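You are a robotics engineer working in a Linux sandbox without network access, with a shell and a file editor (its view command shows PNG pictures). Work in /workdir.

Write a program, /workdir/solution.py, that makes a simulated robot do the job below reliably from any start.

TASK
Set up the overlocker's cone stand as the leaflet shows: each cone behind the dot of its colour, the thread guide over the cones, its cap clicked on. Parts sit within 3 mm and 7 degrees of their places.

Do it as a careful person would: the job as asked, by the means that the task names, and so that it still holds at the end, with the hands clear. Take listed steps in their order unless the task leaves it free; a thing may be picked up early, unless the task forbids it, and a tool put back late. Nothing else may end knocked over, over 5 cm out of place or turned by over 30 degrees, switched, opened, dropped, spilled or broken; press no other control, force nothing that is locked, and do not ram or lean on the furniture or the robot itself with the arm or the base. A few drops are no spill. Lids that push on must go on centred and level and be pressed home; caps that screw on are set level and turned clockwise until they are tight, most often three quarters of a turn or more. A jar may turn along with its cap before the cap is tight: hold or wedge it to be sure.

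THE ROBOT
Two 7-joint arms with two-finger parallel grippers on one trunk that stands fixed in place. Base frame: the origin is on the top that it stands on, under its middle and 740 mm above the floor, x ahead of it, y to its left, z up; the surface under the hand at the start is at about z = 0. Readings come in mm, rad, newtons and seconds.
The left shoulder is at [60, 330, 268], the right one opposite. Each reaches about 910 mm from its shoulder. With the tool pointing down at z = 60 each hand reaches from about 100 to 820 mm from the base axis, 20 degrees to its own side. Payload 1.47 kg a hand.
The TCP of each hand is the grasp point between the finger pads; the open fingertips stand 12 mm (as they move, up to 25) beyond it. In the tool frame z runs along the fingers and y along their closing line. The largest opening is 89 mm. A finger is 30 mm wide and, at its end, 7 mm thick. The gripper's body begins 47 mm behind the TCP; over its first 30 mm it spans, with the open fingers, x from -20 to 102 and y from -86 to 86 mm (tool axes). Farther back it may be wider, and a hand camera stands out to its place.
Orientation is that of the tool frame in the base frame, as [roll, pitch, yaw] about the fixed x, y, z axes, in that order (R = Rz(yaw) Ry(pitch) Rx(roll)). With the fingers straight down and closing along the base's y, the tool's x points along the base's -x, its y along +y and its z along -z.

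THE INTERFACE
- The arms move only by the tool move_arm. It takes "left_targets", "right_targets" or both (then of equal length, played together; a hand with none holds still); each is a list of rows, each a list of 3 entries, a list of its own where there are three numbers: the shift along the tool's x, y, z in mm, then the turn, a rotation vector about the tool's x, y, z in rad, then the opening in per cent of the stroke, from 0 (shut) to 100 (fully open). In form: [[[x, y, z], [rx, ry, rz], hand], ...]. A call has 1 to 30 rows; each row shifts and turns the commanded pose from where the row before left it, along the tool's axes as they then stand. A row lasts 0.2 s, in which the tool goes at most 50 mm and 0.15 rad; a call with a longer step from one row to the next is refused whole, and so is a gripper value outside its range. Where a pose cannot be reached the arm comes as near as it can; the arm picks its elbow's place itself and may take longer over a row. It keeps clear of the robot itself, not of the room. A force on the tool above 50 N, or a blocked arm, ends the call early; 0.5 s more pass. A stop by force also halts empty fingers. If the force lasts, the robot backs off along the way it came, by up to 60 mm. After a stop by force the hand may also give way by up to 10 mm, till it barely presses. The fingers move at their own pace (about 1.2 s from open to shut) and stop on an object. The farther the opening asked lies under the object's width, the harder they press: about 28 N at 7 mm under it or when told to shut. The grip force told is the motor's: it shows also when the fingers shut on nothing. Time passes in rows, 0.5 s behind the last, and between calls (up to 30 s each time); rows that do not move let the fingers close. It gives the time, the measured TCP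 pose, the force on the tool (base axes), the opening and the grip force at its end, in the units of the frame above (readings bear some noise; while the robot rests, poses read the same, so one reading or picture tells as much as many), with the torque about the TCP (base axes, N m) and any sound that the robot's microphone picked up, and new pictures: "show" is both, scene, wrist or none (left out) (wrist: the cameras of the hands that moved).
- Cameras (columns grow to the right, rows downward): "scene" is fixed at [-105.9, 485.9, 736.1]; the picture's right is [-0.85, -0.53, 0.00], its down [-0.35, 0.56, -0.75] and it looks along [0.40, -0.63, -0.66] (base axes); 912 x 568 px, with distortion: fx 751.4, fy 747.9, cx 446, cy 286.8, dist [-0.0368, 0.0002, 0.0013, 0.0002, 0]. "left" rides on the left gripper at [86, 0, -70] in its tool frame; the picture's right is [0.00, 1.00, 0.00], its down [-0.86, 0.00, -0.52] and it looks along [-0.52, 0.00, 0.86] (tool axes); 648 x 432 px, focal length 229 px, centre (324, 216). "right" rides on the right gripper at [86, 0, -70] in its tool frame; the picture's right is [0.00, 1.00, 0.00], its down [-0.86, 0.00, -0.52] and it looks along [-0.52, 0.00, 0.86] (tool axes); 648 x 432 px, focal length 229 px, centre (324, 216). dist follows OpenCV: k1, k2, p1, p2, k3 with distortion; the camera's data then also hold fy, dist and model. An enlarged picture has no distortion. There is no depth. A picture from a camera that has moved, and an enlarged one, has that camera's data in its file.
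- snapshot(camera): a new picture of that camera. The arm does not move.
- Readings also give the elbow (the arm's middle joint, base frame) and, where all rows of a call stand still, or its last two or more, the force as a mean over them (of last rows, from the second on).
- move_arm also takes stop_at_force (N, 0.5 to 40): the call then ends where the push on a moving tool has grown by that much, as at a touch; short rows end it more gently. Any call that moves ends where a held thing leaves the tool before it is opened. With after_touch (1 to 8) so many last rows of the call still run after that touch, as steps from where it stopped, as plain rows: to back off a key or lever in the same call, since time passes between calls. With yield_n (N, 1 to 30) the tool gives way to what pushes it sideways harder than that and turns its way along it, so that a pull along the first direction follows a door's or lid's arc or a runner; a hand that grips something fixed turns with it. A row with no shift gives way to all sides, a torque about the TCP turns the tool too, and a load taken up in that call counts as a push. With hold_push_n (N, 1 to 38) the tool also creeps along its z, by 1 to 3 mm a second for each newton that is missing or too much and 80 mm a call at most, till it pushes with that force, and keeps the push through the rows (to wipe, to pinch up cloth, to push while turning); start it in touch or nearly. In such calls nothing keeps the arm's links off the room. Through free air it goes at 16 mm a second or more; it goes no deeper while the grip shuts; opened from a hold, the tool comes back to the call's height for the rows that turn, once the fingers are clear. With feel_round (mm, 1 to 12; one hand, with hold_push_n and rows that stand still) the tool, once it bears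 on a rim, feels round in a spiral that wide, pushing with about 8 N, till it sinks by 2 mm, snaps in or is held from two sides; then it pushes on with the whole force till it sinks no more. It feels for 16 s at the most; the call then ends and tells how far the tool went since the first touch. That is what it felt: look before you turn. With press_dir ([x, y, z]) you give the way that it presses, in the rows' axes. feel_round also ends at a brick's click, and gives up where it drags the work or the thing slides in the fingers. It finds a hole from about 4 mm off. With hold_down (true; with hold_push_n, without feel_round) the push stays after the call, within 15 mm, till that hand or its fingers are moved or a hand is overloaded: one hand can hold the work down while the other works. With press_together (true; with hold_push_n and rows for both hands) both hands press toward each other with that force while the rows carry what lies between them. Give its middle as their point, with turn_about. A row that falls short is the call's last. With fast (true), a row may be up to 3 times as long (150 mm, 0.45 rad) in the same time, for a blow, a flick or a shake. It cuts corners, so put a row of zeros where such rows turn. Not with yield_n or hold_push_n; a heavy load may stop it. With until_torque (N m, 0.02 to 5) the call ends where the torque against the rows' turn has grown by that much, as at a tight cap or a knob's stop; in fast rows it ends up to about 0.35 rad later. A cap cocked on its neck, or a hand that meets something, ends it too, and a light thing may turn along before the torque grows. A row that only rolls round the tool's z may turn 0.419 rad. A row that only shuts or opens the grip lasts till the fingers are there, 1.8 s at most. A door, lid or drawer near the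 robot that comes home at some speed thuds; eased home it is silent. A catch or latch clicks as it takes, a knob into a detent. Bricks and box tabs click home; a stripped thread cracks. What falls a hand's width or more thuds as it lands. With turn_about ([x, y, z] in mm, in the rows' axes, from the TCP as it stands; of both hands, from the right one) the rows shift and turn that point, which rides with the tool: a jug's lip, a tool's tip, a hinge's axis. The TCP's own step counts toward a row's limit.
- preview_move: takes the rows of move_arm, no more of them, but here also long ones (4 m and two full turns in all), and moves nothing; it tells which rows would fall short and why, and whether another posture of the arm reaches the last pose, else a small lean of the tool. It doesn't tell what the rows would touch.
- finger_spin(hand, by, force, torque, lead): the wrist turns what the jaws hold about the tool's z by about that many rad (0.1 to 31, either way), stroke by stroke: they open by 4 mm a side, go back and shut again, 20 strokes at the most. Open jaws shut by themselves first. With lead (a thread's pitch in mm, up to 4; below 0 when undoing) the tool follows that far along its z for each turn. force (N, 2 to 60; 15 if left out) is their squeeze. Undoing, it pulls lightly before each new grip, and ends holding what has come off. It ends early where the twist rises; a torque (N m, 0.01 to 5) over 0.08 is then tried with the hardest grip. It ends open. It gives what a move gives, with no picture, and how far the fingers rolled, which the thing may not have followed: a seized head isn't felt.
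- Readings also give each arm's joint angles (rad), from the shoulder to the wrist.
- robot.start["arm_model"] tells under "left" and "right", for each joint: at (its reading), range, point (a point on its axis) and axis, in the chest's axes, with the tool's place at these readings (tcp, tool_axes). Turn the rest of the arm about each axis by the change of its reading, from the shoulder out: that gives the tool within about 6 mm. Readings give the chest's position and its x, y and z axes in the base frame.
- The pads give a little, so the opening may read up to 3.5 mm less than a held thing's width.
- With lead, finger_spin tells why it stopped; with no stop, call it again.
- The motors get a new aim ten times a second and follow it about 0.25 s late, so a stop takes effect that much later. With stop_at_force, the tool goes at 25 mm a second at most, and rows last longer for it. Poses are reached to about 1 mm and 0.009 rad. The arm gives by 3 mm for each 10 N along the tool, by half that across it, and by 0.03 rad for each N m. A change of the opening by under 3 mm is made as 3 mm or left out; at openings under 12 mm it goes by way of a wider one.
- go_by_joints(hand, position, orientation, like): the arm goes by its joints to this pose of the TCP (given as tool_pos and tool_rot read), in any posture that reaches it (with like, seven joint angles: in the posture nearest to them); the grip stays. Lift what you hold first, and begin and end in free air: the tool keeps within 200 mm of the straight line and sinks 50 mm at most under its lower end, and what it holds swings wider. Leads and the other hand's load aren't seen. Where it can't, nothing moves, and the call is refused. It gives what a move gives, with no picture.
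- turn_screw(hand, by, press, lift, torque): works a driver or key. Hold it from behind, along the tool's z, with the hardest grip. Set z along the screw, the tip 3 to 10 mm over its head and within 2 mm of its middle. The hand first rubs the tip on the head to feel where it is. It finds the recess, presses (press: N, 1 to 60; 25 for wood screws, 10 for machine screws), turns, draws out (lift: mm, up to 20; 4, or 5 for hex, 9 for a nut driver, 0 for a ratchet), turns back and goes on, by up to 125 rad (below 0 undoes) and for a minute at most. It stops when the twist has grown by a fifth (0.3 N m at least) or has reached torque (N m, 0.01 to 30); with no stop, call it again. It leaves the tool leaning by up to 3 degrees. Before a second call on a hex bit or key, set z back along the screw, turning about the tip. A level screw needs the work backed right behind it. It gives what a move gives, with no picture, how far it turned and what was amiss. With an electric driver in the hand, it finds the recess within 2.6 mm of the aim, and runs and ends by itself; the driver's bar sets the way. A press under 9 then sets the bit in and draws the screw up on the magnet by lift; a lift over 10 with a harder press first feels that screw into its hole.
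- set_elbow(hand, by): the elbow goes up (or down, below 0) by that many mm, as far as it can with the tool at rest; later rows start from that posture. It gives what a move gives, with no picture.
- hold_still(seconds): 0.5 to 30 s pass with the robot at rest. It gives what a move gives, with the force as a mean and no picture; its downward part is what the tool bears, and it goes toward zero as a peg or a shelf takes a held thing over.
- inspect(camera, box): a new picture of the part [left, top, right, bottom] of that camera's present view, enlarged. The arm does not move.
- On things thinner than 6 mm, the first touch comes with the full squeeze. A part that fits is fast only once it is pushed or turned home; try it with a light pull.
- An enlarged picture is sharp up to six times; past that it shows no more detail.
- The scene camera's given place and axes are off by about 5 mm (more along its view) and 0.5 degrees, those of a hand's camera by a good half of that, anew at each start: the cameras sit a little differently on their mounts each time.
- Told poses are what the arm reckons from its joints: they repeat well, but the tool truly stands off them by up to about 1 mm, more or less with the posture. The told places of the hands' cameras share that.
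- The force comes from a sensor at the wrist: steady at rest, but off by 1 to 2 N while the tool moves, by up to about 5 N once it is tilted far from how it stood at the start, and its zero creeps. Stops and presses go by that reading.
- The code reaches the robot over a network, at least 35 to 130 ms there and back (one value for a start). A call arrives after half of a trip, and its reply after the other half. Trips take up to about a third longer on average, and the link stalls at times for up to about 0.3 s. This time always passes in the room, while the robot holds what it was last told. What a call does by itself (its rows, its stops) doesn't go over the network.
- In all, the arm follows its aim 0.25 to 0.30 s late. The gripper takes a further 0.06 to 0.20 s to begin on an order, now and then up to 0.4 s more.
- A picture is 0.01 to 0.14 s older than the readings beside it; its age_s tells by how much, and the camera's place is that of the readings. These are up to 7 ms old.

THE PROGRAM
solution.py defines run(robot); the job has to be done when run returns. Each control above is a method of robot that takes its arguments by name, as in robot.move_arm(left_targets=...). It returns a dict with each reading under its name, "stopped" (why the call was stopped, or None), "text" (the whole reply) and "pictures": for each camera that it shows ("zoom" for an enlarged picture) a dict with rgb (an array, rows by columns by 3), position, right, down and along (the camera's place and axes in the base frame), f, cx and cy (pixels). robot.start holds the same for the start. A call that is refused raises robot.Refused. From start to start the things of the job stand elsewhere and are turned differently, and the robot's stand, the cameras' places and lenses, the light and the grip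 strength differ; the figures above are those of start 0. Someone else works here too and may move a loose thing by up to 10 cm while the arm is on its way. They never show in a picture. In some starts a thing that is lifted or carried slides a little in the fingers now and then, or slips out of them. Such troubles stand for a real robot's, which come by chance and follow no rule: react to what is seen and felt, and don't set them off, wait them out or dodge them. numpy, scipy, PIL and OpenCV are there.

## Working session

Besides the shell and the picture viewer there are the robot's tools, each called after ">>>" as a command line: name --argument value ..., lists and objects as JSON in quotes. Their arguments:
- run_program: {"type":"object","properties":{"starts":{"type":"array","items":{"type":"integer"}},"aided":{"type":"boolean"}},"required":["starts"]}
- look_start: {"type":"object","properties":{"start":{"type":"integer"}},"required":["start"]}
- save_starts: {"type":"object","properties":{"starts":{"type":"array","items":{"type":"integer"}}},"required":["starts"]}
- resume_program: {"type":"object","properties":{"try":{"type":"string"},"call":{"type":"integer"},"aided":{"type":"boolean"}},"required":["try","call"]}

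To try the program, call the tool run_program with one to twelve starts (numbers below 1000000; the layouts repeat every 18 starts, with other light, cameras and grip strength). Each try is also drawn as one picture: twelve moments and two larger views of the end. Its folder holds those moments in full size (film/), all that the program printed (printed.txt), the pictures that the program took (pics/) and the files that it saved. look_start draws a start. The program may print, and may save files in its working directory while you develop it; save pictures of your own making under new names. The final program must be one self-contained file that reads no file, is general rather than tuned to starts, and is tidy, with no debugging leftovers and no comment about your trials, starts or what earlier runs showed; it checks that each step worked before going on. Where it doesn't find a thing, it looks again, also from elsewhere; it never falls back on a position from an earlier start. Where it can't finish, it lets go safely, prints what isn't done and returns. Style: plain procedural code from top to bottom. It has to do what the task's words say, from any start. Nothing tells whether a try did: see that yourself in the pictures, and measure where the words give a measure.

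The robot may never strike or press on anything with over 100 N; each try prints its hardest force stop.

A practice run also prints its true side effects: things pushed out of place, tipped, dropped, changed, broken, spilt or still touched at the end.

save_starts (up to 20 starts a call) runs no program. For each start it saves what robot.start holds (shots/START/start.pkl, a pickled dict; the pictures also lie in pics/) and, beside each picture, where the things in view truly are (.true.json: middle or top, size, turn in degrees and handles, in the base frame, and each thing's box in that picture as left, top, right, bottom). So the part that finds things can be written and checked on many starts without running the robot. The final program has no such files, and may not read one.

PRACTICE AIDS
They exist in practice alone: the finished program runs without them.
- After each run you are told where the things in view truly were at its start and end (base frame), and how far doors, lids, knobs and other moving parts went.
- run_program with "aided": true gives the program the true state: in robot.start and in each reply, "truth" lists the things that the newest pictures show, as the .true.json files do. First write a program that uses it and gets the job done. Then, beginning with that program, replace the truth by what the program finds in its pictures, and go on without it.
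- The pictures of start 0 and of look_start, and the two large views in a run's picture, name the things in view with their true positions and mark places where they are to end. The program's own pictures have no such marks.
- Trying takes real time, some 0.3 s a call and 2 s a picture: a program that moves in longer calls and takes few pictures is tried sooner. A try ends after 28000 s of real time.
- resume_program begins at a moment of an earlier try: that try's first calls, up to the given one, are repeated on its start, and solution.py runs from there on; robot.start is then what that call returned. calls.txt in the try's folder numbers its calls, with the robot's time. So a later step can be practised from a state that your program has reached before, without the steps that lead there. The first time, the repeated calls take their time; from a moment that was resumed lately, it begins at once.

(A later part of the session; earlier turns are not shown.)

View /workdir/tmp/sc0.png

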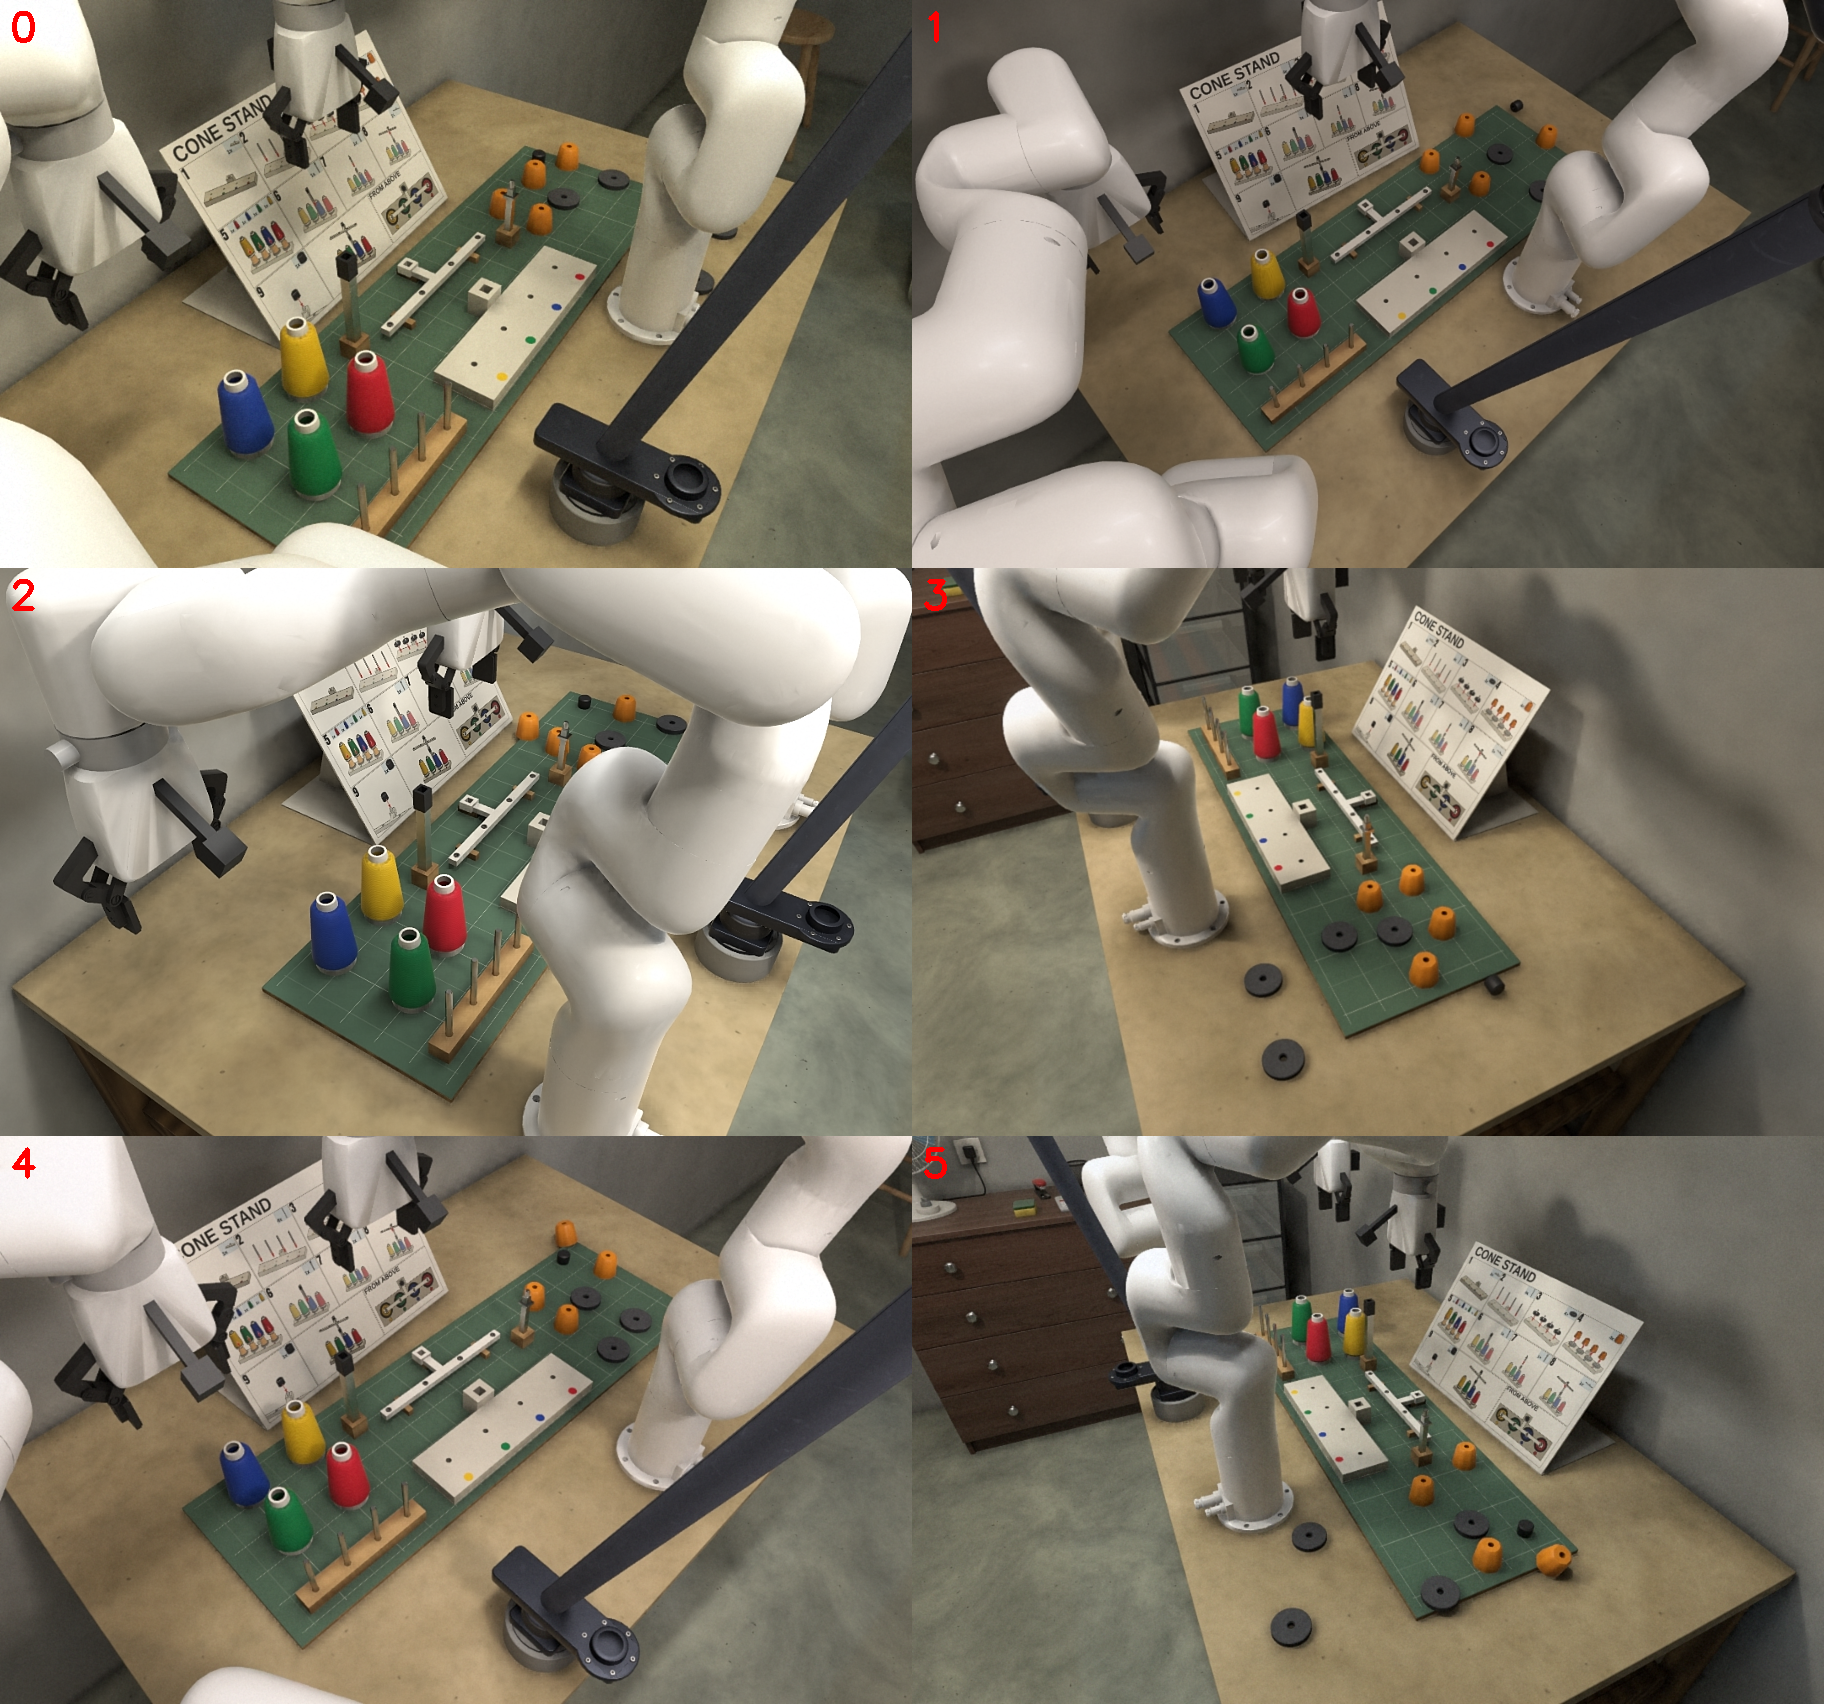

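View /workdir/tmp/sc1.png

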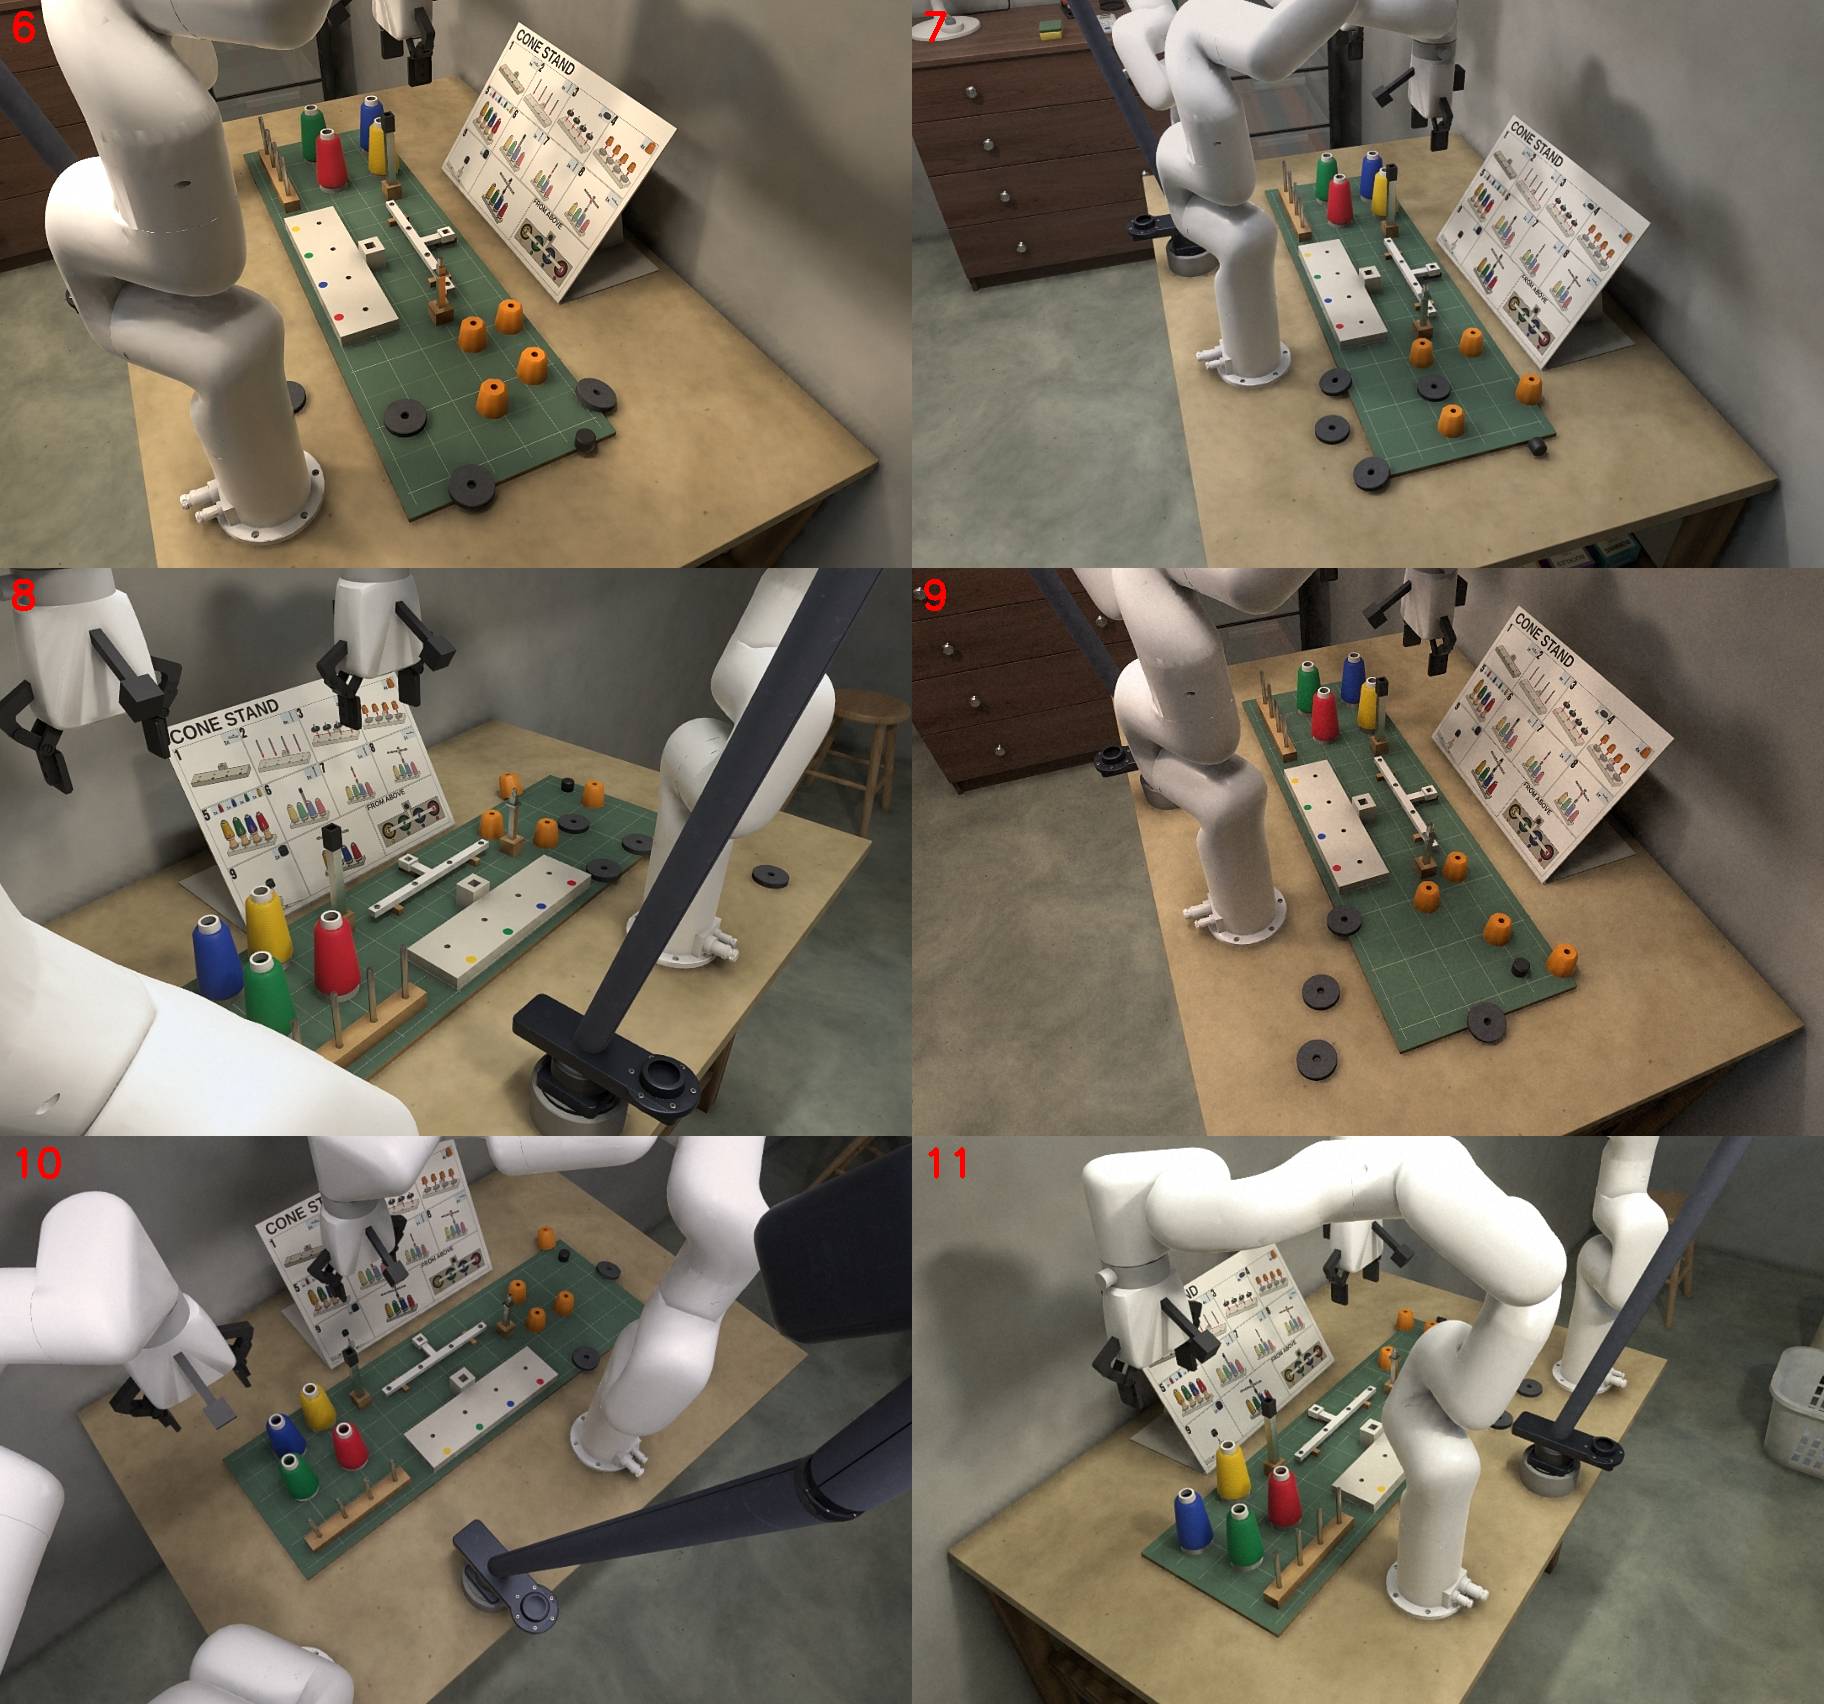

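View /workdir/tmp/sc2.png

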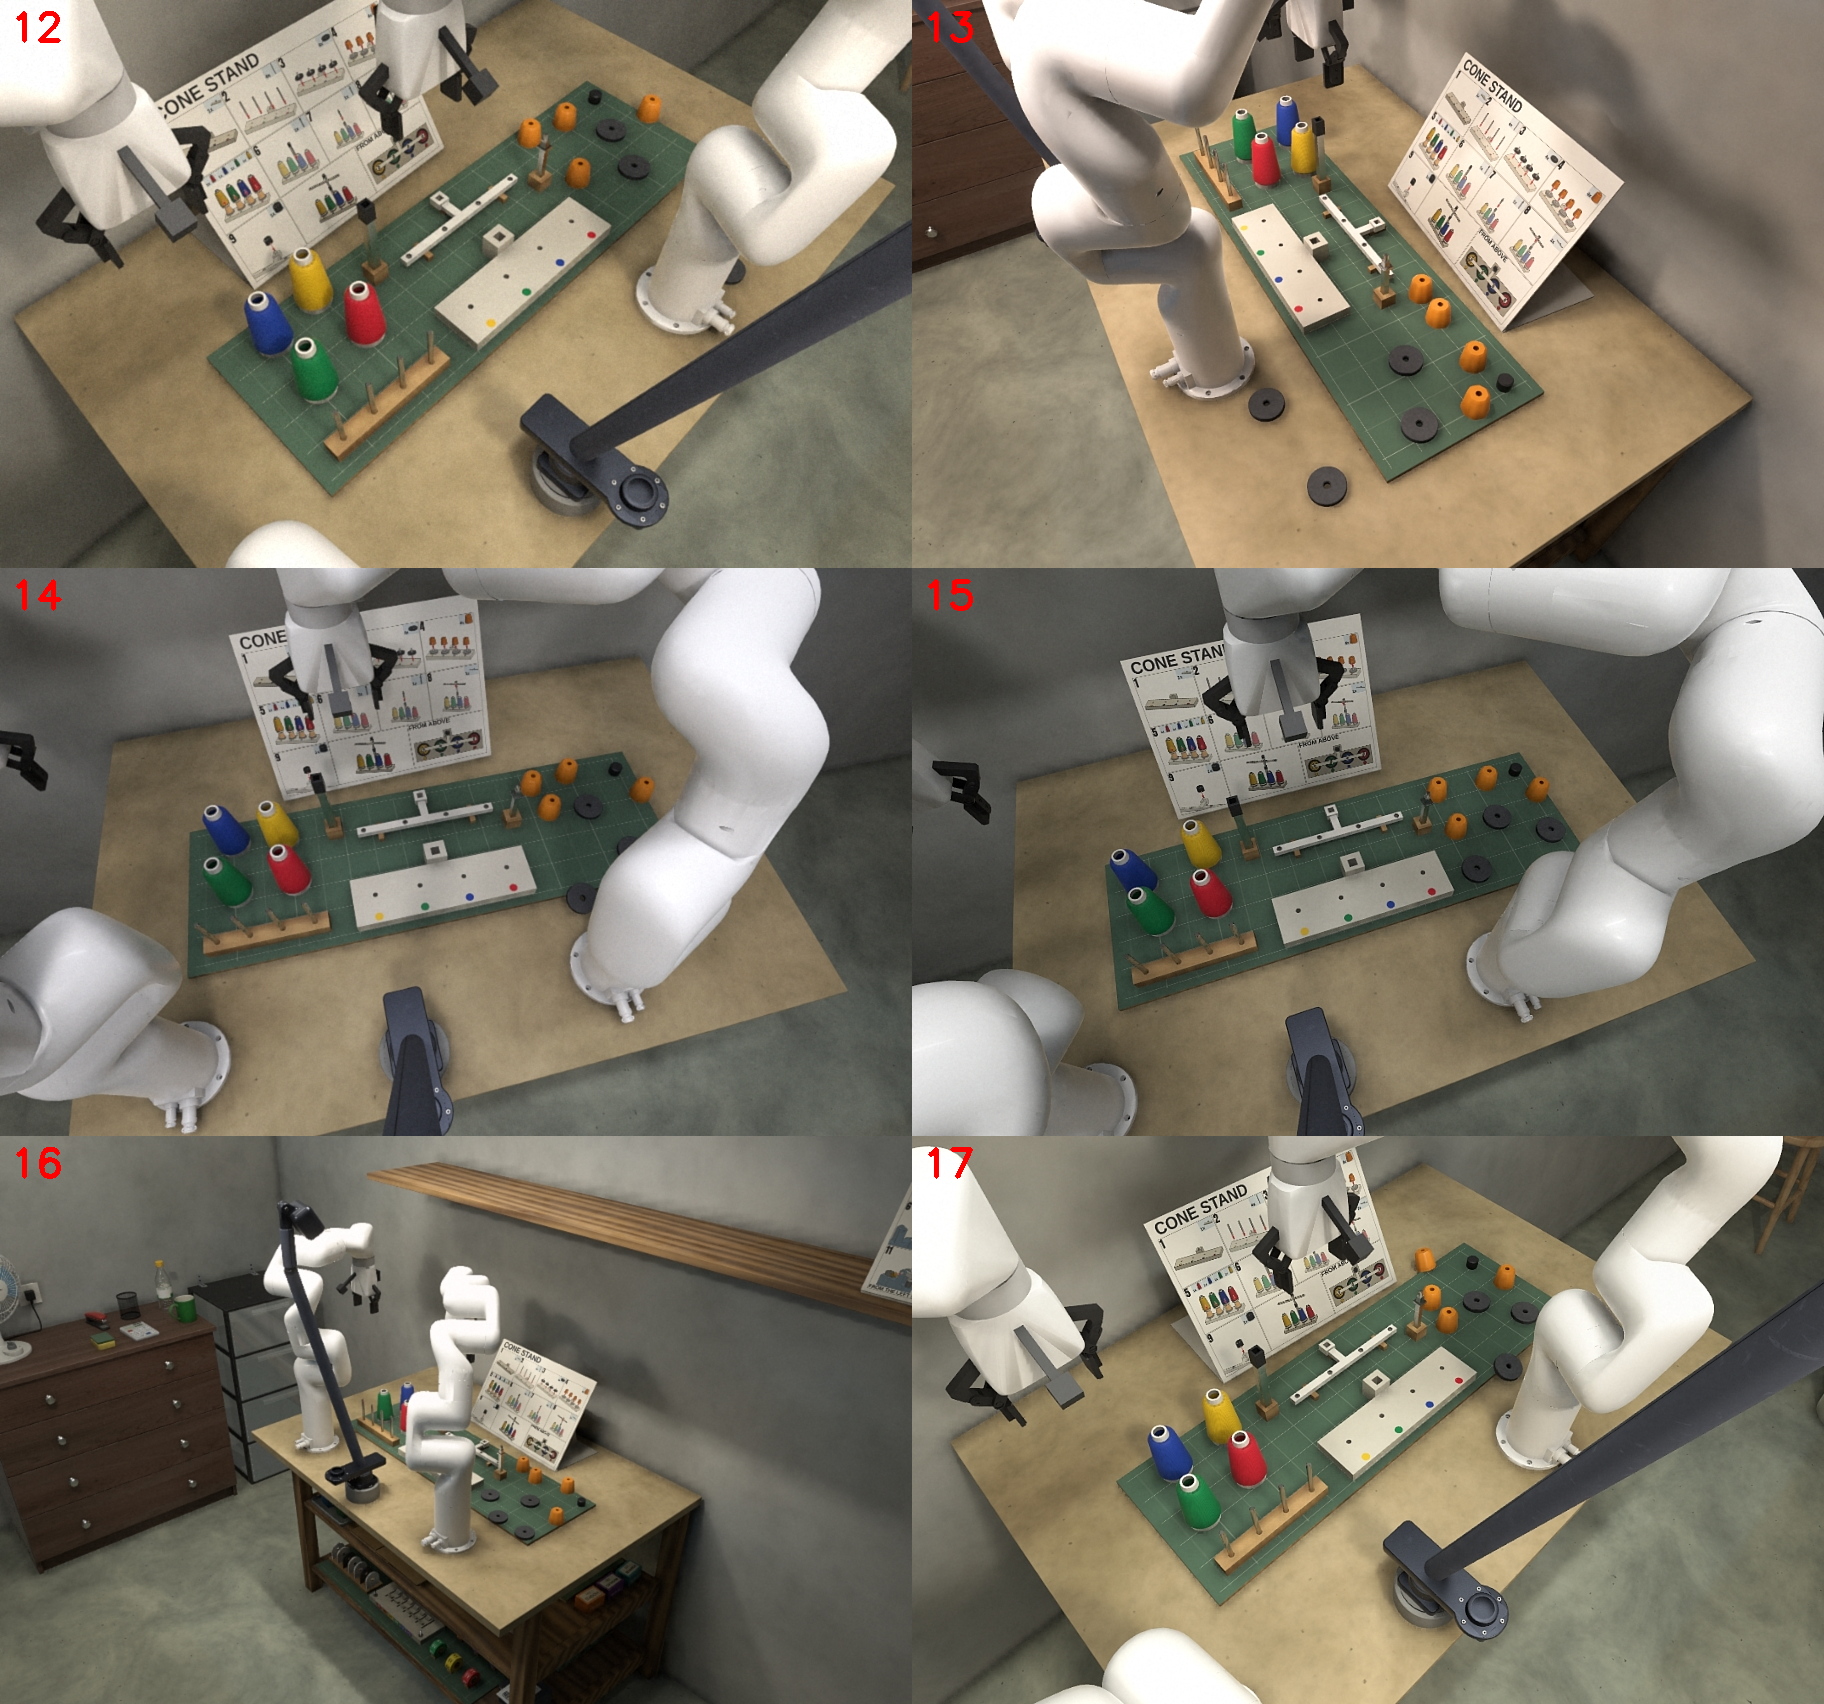

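```bash
cd /workdir; cat > tmp/tab.py <<'E'
import json,pickle,glob
for i in range(18):
    s=pickle.load(open(f'shots/{i}/start.pkl','rb'))
    T={}
    for c in ('scene','left','right'):
        for t in json.load(open(f'shots/{i}/pics/000_{c}.true.json'))['things']:
            T[(t['name'],tuple(t.get('centre',t.get('top'))))]=t
    print('==',i,s['left_tool_pos'],s['left_tool_rot'],s['right_tool_pos'],s['right_tool_rot'],s['chest position'])
    names=sorted(set(k[0] for k in T))
    for n in names:
        print('  ',n[:14],'; '.join(f"{[int(x) for x in k[1]]}"+(f" T{t['tilt']}" if t['tilt'] else '') for k,t in sorted(T.items()) if k[0]==n),end=' | ' if 'overlock' in n else '\n')
    print()
E
python3 tmp/tab.py
```

```text
== 0 [411.5, 212.2, 287.5] [3.141, 0.002, 3.142] [448.3, -116.5, 262.1] [-3.142, 0.002, 3.142] [0.1, -0.2, 268.1]
   blue overlock  [372, 145, 65] |    cone holder [282, -415, 28]; [327, -611, 28]; [350, -526, 28]; [353, -419, 28]
   felt cushion [29, -429, 5]; [38, -582, 5]; [235, -604, 14]; [282, -503, 14]
   green overlock [272, 145, 65] |    red overlock c [272, 45, 65] |    spool pin [182, 17, 59]; [182, 69, 59]; [182, 121, 59]; [182, 173, 59]
   yellow overloc [372, 45, 65] | 
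== 1 [405.2, 223.3, 289.6] [-3.141, -0.002, -3.14] [369.8, -129.3, 361.8] [-3.14, 0.0, -3.142] [0.1, -0.0, 268.1]
   blue overlock  [383, 143, 65] |    cone holder [276, -621, 28]; [282, -415, 28]; [390, -382, 28]; [414, -514, 28]
   felt cushion [190, -503, 14]; [314, -515, 14]
   green overlock [272, 145, 65] |    red overlock c [272, 45, 65] |    spool pin [182, 17, 59]; [182, 69, 59]; [182, 121, 59]; [182, 173, 59]
   thick mast [357, -35, 92]
   thin mast [307, -355, 66]
   yellow overloc [372, 45, 65] | 
== 2 [431.4, 472.5, 287.2] [-3.14, -0.002, -3.141] [388.4, 48.5, 292.4] [3.142, 0.0, 3.142] [-0.1, 0.0, 268.0]
   blue overlock  [422, 295, 65] |    cone holder [332, -265, 28]; [347, -450, 28]; [401, -283, 28]; [468, -299, 28]
   felt cushion [260, -462, 14]; [332, -353, 14]
   green overlock [307, 289, 65] |    red overlock c [322, 195, 65] |    spool pin [232, 167, 59]; [232, 219, 59]; [232, 271, 59]; [232, 323, 59]
   thick mast [407, 115, 92]
   thin mast [357, -205, 66]
   yellow overloc [422, 195, 65] | 
== 3 [356.4, 162.2, 328.2] [-3.142, 0.0, -3.14] [365.3, -140.8, 322.4] [3.141, 0.0, 3.141] [-0.0, -0.0, 268.1]
   blue overlock  [422, 145, 65] |    cone holder [326, -431, 28]; [332, -591, 28]; [400, -528, 28]; [404, -428, 28]
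   felt cushion [109, -623, 5]; [126, -497, 5]; [253, -477, 14]; [332, -503, 14]
   green overlock [322, 145, 65] |    red overlock c [322, 45, 65] |    spool pin [232, 17, 59]; [232, 69, 59]; [232, 121, 59]; [232, 173, 59]
   yellow overloc [422, 45, 65] | 
== 4 [337.3, 198.9, 361.5] [3.14, 0.0, -3.141] [381.4, -89.5, 350.0] [-3.141, 0.0, 3.141] [-0.0, -0.1, 267.9]
   blue overlock  [422, 145, 65] |    cone holder [329, -436, 28]; [371, -597, 28]; [406, -438, 28]; [484, -617, 25] T20
   felt cushion [235, -445, 14]; [251, -528, 14]; [346, -510, 14]
   green overlock [322, 145, 65] |    red overlock c [322, 45, 65] |    spool pin [232, 17, 59]; [232, 69, 59]; [232, 121, 59]; [232, 173, 59]
   thick mast [407, -35, 92]
   yellow overloc [422, 45, 65] | 
== 5 [423.8, 186.0, 297.0] [3.141, 0.0, -3.142] [445.5, -125.4, 261.4] [3.142, 0.0, 3.14] [-0.0, 0.1, 267.9]
   blue overlock  [437, 136, 65] |    cone holder [312, -435, 28]; [332, -591, 28]; [415, -639, 26] T24; [424, -391, 28]
   felt cushion [37, -571, 5]; [115, -435, 5]; [239, -612, 14]; [350, -523, 14]
   green overlock [322, 145, 65] |    red overlock c [322, 45, 65] |    spool pin [232, 17, 59]; [232, 69, 59]; [232, 121, 59]; [232, 173, 59]
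   yellow overloc [408, 34, 65] | 
== 6 [416.2, 487.0, 279.3] [-3.141, 0.0, 3.141] [390.6, 31.8, 318.9] [-3.142, 0.0, 3.141] [-0.0, 0.2, 268.2]
   blue overlock  [436, 333, 65] |    cone holder [350, -329, 28]; [377, -218, 28]; [424, -303, 28]; [441, -209, 28]
   felt cushion [111, -203, 5]; [240, -303, 14]; [272, -425, 14]; [479, -372, 12] T16
   green overlock [322, 345, 65] |    red overlock c [322, 245, 65] |    spool pin [232, 217, 59]; [232, 269, 59]; [232, 321, 59]; [232, 373, 59]
   yellow overloc [422, 245, 65] | 
== 7 [399.7, 233.2, 325.5] [-3.14, 0.0, -3.14] [449.1, -112.8, 276.4] [-3.14, 0.004, -3.142] [0.0, -0.1, 268.0]
   blue overlock  [420, 125, 65] |    cone holder [321, -572, 28]; [332, -415, 28]; [424, -415, 28]; [466, -546, 28]
   felt cushion [146, -518, 5]; [176, -621, 11] T13; [178, -425, 11] T13; [325, -489, 14]
   green overlock [322, 145, 65] |    red overlock c [322, 45, 65] |    spool pin [232, 17, 59]; [232, 69, 59]; [232, 121, 59]; [232, 173, 59]
   yellow overloc [422, 45, 65] | 
== 8 [411.7, 211.9, 353.4] [-3.141, 0.0, 3.141] [377.4, -103.6, 323.3] [-3.141, 0.0, 3.141] [0.0, 0.0, 268.0]
   blue overlock  [422, 145, 65] |    cone holder [332, -415, 28]; [348, -584, 28]; [417, -378, 28]; [487, -519, 24] T17
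   felt cushion [15, -567, 5]; [210, -503, 14]; [212, -398, 14]; [327, -489, 14]
   green overlock [322, 145, 65] |    red overlock c [322, 45, 65] |    spool pin [232, 17, 59]; [232, 69, 59]; [232, 121, 59]; [232, 173, 59]
   yellow overloc [426, 68, 65] | 
== 9 [358.7, 156.6, 315.7] [-3.141, 0.0, 3.141] [451.2, -103.9, 256.9] [3.142, 0.0, -3.14] [-0.0, 0.1, 268.1]
   blue overlock  [422, 145, 65] |    cone holder [332, -415, 28]; [403, -375, 28]; [406, -510, 28]; [467, -592, 28]
   felt cushion [86, -599, 5]; [124, -505, 5]; [196, -405, 14]; [319, -634, 13] T18
   green overlock [322, 145, 65] |    red overlock c [322, 45, 65] |    spool pin [232, 17, 59]; [232, 69, 59]; [232, 121, 59]; [232, 173, 59]
   yellow overloc [422, 45, 65] | 
== 10 [342.0, 190.6, 353.7] [3.141, 0.0, -3.142] [450.2, -109.9, 264.2] [-3.141, 0.004, 3.14] [0.0, 0.0, 268.0]
   blue overlock  [407, 121, 65] |    cone holder [326, -490, 28]; [332, -415, 28]; [410, -436, 28]; [486, -595, 25] T18
   felt cushion [205, -431, 14]; [336, -640, 12] T15
   green overlock [331, 144, 65] |    red overlock c [322, 45, 65] |    spool pin [232, 17, 59]; [232, 69, 59]; [232, 121, 59]; [232, 173, 59]
   thick mast [407, -35, 92]
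   thin mast [357, -355, 66]
   yellow overloc [422, 45, 65] | 
== 11 [383.4, 490.5, 364.1] [-3.141, 0.0, -3.142] [390.6, 30.3, 284.7] [-3.141, 0.0, -3.141] [-0.0, -0.1, 268.2]
   blue overlock  [411, 464, 65] |    cone holder [307, -104, 28]; [393, -275, 28]; [420, -134, 28]; [469, -288, 28]
   felt cushion [136, -227, 5]; [144, -100, 5]; [252, -304, 14]; [335, -182, 14]
   green overlock [322, 445, 65] |    red overlock c [322, 345, 65] |    spool pin [232, 317, 59]; [232, 369, 59]; [232, 421, 59]; [232, 473, 59]
   yellow overloc [433, 344, 65] | 
== 12 [408.4, 218.6, 343.3] [3.142, 0.0, 3.142] [374.2, -114.9, 309.4] [3.142, 0.0, -3.14] [0.0, 0.0, 268.0]
   blue overlock  [422, 145, 65] |    cone holder [319, -410, 28]; [330, -629, 28]; [424, -503, 28]; [441, -426, 28]
   felt cushion [36, -429, 5]; [266, -497, 14]; [350, -544, 14]
   green overlock [322, 145, 65] |    red overlock c [341, 41, 65] |    spool pin [232, 17, 59]; [232, 69, 59]; [232, 121, 59]; [232, 173, 59]
   thick mast [407, -35, 92]
   yellow overloc [439, 58, 65] | 
== 13 [414.7, 205.2, 262.3] [3.142, 0.0, -3.14] [373.1, -120.1, 329.7] [-3.141, 0.002, 3.141] [-0.1, -0.1, 267.8]
   blue overlock  [422, 145, 65] |    cone holder [364, -598, 28]; [410, -532, 28]; [414, -433, 28]; [419, -374, 28]
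   felt cushion [101, -436, 5]; [119, -594, 5]; [275, -583, 14]; [320, -479, 14]
   green overlock [322, 145, 65] |    red overlock c [322, 45, 65] |    spool pin [232, 17, 59]; [232, 69, 59]; [232, 121, 59]; [232, 173, 59]
   yellow overloc [406, 39, 65] | 
== 14 [429.7, 474.7, 254.7] [3.141, -0.002, 3.14] [462.7, 1.2, 262.2] [-3.141, 0.0, 3.142] [-0.0, -0.0, 268.0]
   blue overlock  [422, 245, 65] |    cone holder [362, -519, 28]; [363, -331, 28]; [424, -315, 28]; [437, -392, 28]
   felt cushion [179, -328, 11] T14; [247, -450, 14]; [354, -407, 14]
   green overlock [322, 245, 65] |    red overlock c [322, 145, 65] |    spool pin [232, 117, 59]; [232, 169, 59]; [232, 221, 59]; [232, 273, 59]
   thick mast [407, 65, 92]
   yellow overloc [410, 158, 65] | 
== 15 [395.7, 364.5, 299.2] [3.142, 0.0, 3.141] [383.1, -79.9, 330.3] [3.141, 0.0, -3.141] [0.1, 0.1, 268.0]
   blue overlock  [402, 214, 65] |    cone holder [332, -365, 28]; [360, -556, 28]; [419, -472, 28]; [424, -365, 28]
   felt cushion [240, -365, 14]; [272, -537, 14]; [332, -453, 14]
   green overlock [322, 195, 65] |    red overlock c [322, 95, 65] |    spool pin [232, 67, 59]; [232, 119, 59]; [232, 171, 59]; [232, 223, 59]
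   thick mast [407, 15, 92]
   yellow overloc [422, 95, 65] | 
== 16 [389.2, 509.0, 345.5] [3.141, 0.0, -3.14] [453.7, 91.4, 284.4] [-3.141, 0.0, 3.142] [0.1, -0.1, 268.0]
   blue overlock  [402, 301, 65] |    cone holder [324, -461, 28]; [427, -283, 28]; [443, -216, 28]; [461, -380, 28]
   felt cushion [210, -349, 14]; [215, -446, 14]; [266, -258, 14]; [332, -353, 14]
   green overlock [308, 308, 65] |    red overlock c [322, 195, 65] |    spool pin [232, 167, 59]; [232, 219, 59]; [232, 271, 59]; [232, 323, 59]
   yellow overloc [408, 208, 65] | 
== 17 [397.4, 236.7, 331.6] [3.141, 0.0, -3.141] [370.8, -125.4, 309.7] [3.141, 0.0, -3.141] [-0.0, 0.1, 268.1]
   blue overlock  [422, 145, 65] |    cone holder [332, -591, 28]; [332, -415, 28]; [395, -437, 28]; [482, -512, 26] T23
   felt cushion [184, -417, 12] T16; [247, -549, 14]; [332, -503, 14]
   green overlock [322, 162, 65] |    red overlock c [331, 64, 65] |    spool pin [232, 17, 59]; [232, 69, 59]; [232, 121, 59]; [232, 173, 59]
   thick mast [407, -35, 92]
   yellow overloc [422, 45, 65] | 
```

```bash
cd /workdir; cat > solution.py <<'E'
import numpy as np, cv2
from scipy.spatial.transform import Rotation as Ro
def pose(r,h):
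    return np.array(r[h+'_tool_pos'],float), Ro.from_euler('xyz',r[h+'_tool_rot']).as_matrix()
def go(robot,r,h,p,R,g=100):
    p0,R0=pose(r,h)
    rv=Ro.from_matrix(R0.T@R).as_rotvec()
    n=int(max(np.linalg.norm(p-p0)/45,np.linalg.norm(rv)/0.14))+1
    rows=[];Rc=R0
    for i in range(n):
        rows.append([list(Rc.T@(p-p0)/n),list(rv/n),g]); Rc=Rc@Ro.from_rotvec(rv/n).as_matrix()
    for i in range(0,n,30):
        r=robot.move_arm(**{h+'_targets':rows[i:i+30]})
    return r
def save(n,p):
    cv2.imwrite(n+'.png',p['rgb'][...,::-1])
def run(robot):
    r=robot.start
    print([x for x in dir(robot) if not x.startswith('_')])
    print(r.get('truth'))
    D=np.diag([-1.,1,-1])
    R=Ro.from_euler('y',-0.45).as_matrix()@D
    r=go(robot,r,'right',np.array([440,-130,250.]),R,100)
    print(r['text'])
    r=go(robot,r,'right',np.array([400,-130,230.]),R,100)
    print(r['text'])
    s=robot.snapshot(camera='right'); save('a',s['pictures']['right'])
    print(s['text']); print(s.keys())
    for i,b in enumerate([[150,20,330,140],[320,20,500,140],[150,130,330,250],[320,130,500,250],[150,220,330,340],[320,220,500,340]]):
        s=robot.inspect(camera='right',box=b); save('z%d'%i,s['pictures']['zoom'])
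        print(s['text'],{k:(v if k!='rgb' else v.shape) for k,v in s['pictures']['zoom'].items()})
    s=robot.snapshot(camera='scene'); save('sc',s['pictures']['scene'])
E
```

```text
(no output)
```

>>> run_program --starts '[0]' --aided true

```text
start 0: the program ran to its end; ended at 4 s after 10 calls; force stops 0; side effects: none; picture: runs/002_start0/film.png
truly, at the start (base frame, mm): spool pin middle [182.0, 173.0, 59.0], turned -90.0 degrees; felt cushion middle [29.0, -429.0, 5.0], turned -20.0 degrees; cone holder middle [282.0, -415.0, 28.0], turned -90.0 degrees; yellow overlock cone middle [372.0, 45.0, 65.0], turned -90.0 degrees; spool pin middle [182.0, 121.0, 59.0], turned -90.0 degrees; felt cushion middle [38.0, -582.0, 5.0], turned 135.0 degrees; cone holder middle [327.0, -611.0, 28.0], turned -95.0 degrees; green overlock cone middle [272.0, 145.0, 65.0], turned -90.0 degrees; spool pin middle [182.0, 69.0, 59.0], turned -90.0 degrees; felt cushion middle [235.0, -604.0, 14.0], turned -71.0 degrees; cone holder middle [353.0, -419.0, 28.0], turned -76.0 degrees; blue overlock cone middle [372.0, 145.0, 65.0], turned -90.0 degrees; spool pin middle [182.0, 17.0, 59.0], turned -90.0 degrees; felt cushion middle [282.0, -503.0, 14.0], turned -90.0 degrees; cone holder middle [350.0, -526.0, 28.0], turned -109.0 degrees; red overlock cone middle [272.0, 45.0, 65.0], turned -90.0 degrees
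truly, at the end (base frame, mm): spool pin middle [182.0, 173.0, 59.0], turned -90.0 degrees; felt cushion middle [29.0, -429.0, 5.0], turned -20.0 degrees; cone holder middle [282.0, -415.0, 28.0], turned -90.0 degrees; yellow overlock cone middle [372.0, 45.0, 65.0], turned -90.0 degrees; spool pin middle [182.0, 121.0, 59.0], turned -90.0 degrees; felt cushion middle [38.0, -582.0, 5.0], turned 135.0 degrees; cone holder middle [327.0, -611.0, 28.0], turned -95.0 degrees; green overlock cone middle [272.0, 145.0, 65.0], turned -90.0 degrees; spool pin middle [182.0, 69.0, 59.0], turned -90.0 degrees; felt cushion middle [235.0, -604.0, 14.0], turned -71.0 degrees; cone holder middle [353.0, -419.0, 28.0], turned -76.0 degrees; blue overlock cone middle [372.0, 145.0, 65.0], turned -90.0 degrees; spool pin middle [182.0, 17.0, 59.0], turned -90.0 degrees; felt cushion middle [282.0, -503.0, 14.0], turned -90.0 degrees; cone holder middle [350.0, -526.0, 28.0], turned -109.0 degrees; red overlock cone middle [272.0, 45.0, 65.0], turned -90.0 degrees
]
left_grip_width: 88.8
left_gripper_force: 0.1
left_joint angles: [1.445, -0.644, -0.873, 2.206, -0.485, 1.405, -2.37]
left_elbow: [81.1, 483.0, 523.1]
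right_tool_pos: [400.1, -129.9, 230.0]
right_tool_rot: [3.14, 0.458, 3.141]
right_contact_force: [-0.2, -0.3, 0.2]
right_wrist_torque: [0.04, 0.0, 0.03]
right_grip_width: 88.8
right_gripper_force: 0.0
right_joint angles: [0.588, -0.503, 0.04, 2.644, -0.4, 0.661, -2.239]
right_elbow: [-19.9, -381.1, 550.0]
right joints allow a turn about the tool's z of: [6.283, -1.222]
chest position: [0.1, -0.2, 268.1]
chest axes: [[1.0, 0.0, 0.0], [0.0, 1.0, 0.0], [0.0, 0.0, 1.0]]
taken
dict_keys(['stopped', 'text', 'taken', 'truth', 'pictures'])
3.60 times; it has an f, cx and cy of its own {'position': array([ 291.8, -130.2,  253.7]), 'right': array([1.0e-04, 1.0e+00, 4.8e-03]), 'down': array([ 0.5421, -0.004 ,  0.8403]), 'along': array([ 0.8403,  0.0026, -0.5421]), 'f': 823.8, 'cx': 626.4, 'cy': 705.6, 'age_s': 0.043, 'rgb': (432, 648, 3)}
3.60 times; it has an f, cx and cy of its own {'position': array([ 291.8, -130.2,  253.7]), 'right': array([2.0e-04, 1.0e+00, 4.8e-03]), 'down': array([ 0.5425, -0.0041,  0.8401]), 'along': array([ 0.8401,  0.0025, -0.5425]), 'f': 823.8, 'cx': 14.4, 'cy': 705.6, 'age_s': 0.026, 'rgb': (432, 648, 3)}
3.60 times; it has an f, cx and cy of its own {'position': array([ 291.9, -130.2,  253.8]), 'right': array([3.0e-04, 1.0e+00, 4.8e-03]), 'down': array([ 0.5426, -0.0042,  0.84  ]), 'along': array([ 0.84  ,  0.0024, -0.5426]), 'f': 823.8, 'cx': 626.4, 'cy': 309.6, 'age_s': 0.052, 'rgb': (432, 648, 3)}
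3.60 times; it has an f, cx and cy of its own {'position': array([ 292. , -130.2,  253.8]), 'right': array([3.0e-04, 1.0e+00, 4.8e-03]), 'down': array([ 0.5426, -0.0042,  0.84  ]), 'along': array([ 0.84  ,  0.0024, -0.5426]), 'f': 823.8, 'cx': 14.4, 'cy': 309.6, 'age_s': 0.034, 'rgb': (432, 648, 3)}
3.60 times; it has an f, cx and cy of its own {'position': array([ 292. , -130.2,  253.8]), 'right': array([3.0e-04, 1.0e+00, 4.8e-03]), 'down': array([ 0.5425, -0.0042,  0.84  ]), 'along': array([ 0.84  ,  0.0024, -0.5425]), 'f': 823.8, 'cx': 626.4, 'cy': -14.4, 'age_s': 0.047, 'rgb': (432, 648, 3)}
3.60 times; it has an f, cx and cy of its own {'position': array([ 292. , -130.2,  253.8]), 'right': array([2.0e-04, 1.0e+00, 4.8e-03]), 'down': array([ 0.5425, -0.0041,  0.84  ]), 'along': array([ 0.84  ,  0.0024, -0.5425]), 'f': 823.8, 'cx': 14.4, 'cy': -14.4, 'age_s': 0.053, 'rgb': (432, 648, 3)}
```

```bash
cd /workdir; ls -R runs/002_start0 | head -60; head -30 runs/002_start0/printed.txt | cut -c1-600; cat runs/002_start0/calls.txt; cd runs/002_start0; python3 -c "
import cv2,numpy as np
ims=[cv2.imread(f'z{i}.png') for i in range(6)]
m=np.vstack([np.hstack(ims[i:i+2]) for i in (0,2,4)])
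cv2.imwrite('/workdir/tmp/leaf.png',m[::-1,::-1])
"
```

```text
runs/002_start0:
a.png
calls.txt
film
film.png
pics
printed.txt
sc.png
solution.py
z0.png
z1.png
z2.png
z3.png
z4.png
z5.png

runs/002_start0/film:
00_0s.png
01_0s.png
02_0s.png
03_4s.png
04_4s.png
05_4s.png
06_4s.png
07_4s.png
08_4s.png
09_4s.png
10_4s.png
11_4s.png

runs/002_start0/pics:
000_left.json
000_left.png
000_right.json
000_right.png
000_scene.json
000_scene.png
003_right.json
003_right.png
004_zoom.json
004_zoom.png
005_zoom.json
005_zoom.png
006_zoom.json
006_zoom.png
007_zoom.json
007_zoom.png
008_zoom.json
008_zoom.png
009_zoom.json
009_zoom.png
010_scene.json
010_scene.png
['Refused', 'start']
[{'name': 'spool pin', 'centre': [182.0, 173.0, 59.0], 'size': [8.0, 8.0, 100.0], 'yaw': -90.0, 'tilt': 0, 'foot_top_z': [9.0, 109.0]}, {'name': 'felt cushion', 'centre': [29.0, -429.0, 5.0], 'size': [54.0, 54.0, 10.0], 'yaw': -20.0, 'tilt': 0, 'foot_top_z': [0.0, 10.0]}, {'name': 'cone holder', 'centre': [282.0, -415.0, 28.0], 'size': [42.0, 42.0, 38.0], 'yaw': -90.0, 'tilt': 0, 'foot_top_z': [9.0, 47.0]}, {'name': 'yellow overlock cone', 'centre': [372.0, 45.0, 65.0], 'size': [58.0, 58.0, 112.0], 'yaw': -90.0, 'tilt': 0, 'foot_top_z': [9.0, 121.0]}, {'name': 'spool pin', 'centre': [182.0, 12
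time: 1.5
left_tool_pos: [411.5, 212.2, 287.4]
left_tool_rot: [3.141, 0.002, 3.142]
left_contact_force: [0.0, 0.2, 0.1]
left_wrist_torque: [-0.03, 0.0, 0.0]
left_grip_width: 88.8
left_gripper_force: 0.0
left_joint angles: [1.445, -0.644, -0.873, 2.206, -0.485, 1.405, -2.37]
left_elbow: [81.1, 483.0, 523.1]
right_tool_pos: [439.9, -130.0, 250.2]
right_tool_rot: [-3.138, 0.449, -3.14]
right_contact_force: [-0.1, -0.3, 0.2]
right_wrist_torque: [0.03, -0.01, 0.02]
right_grip_width: 88.8
right_gripper_force: 0.0
right_joint angles: [0.576, -0.398, -0.007, 2.505, -0.384, 0.689, -2.318]
right_elbow: [5.1, -366.0, 558.0]
right joints allow a turn about the tool's z of: [6.283, -0.873]
chest position: [0.1, -0.2, 268.1]
chest axes: [[1.0, 0.0, 0.0], [0.0, 1.0, 0.0], [0.0, 0.0, 1.0]]
time: 2.4
left_tool_pos: [411.6, 212.3, 287.4]
left_tool_rot: [3.141, 0.002, 3.142]
left_contact_force: [-0.3, 0.1, 0.0]
left_wrist_torque: [-0.01, -0.04, -0.01]
left_grip_width: 88.8
left_gripper_force: 0.1
left_joint angles: [1.445, -0.644, -0.873, 2.206, -0.485, 1.405, -2.37]
1 1.5 s move_arm
2 2.4 s move_arm
3 2.5 s snapshot
4 2.7 s inspect
5 2.8 s inspect
6 3.0 s inspect
7 3.1 s inspect
8 3.3 s inspect
9 3.5 s inspect
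10 3.6 s snapshot
```

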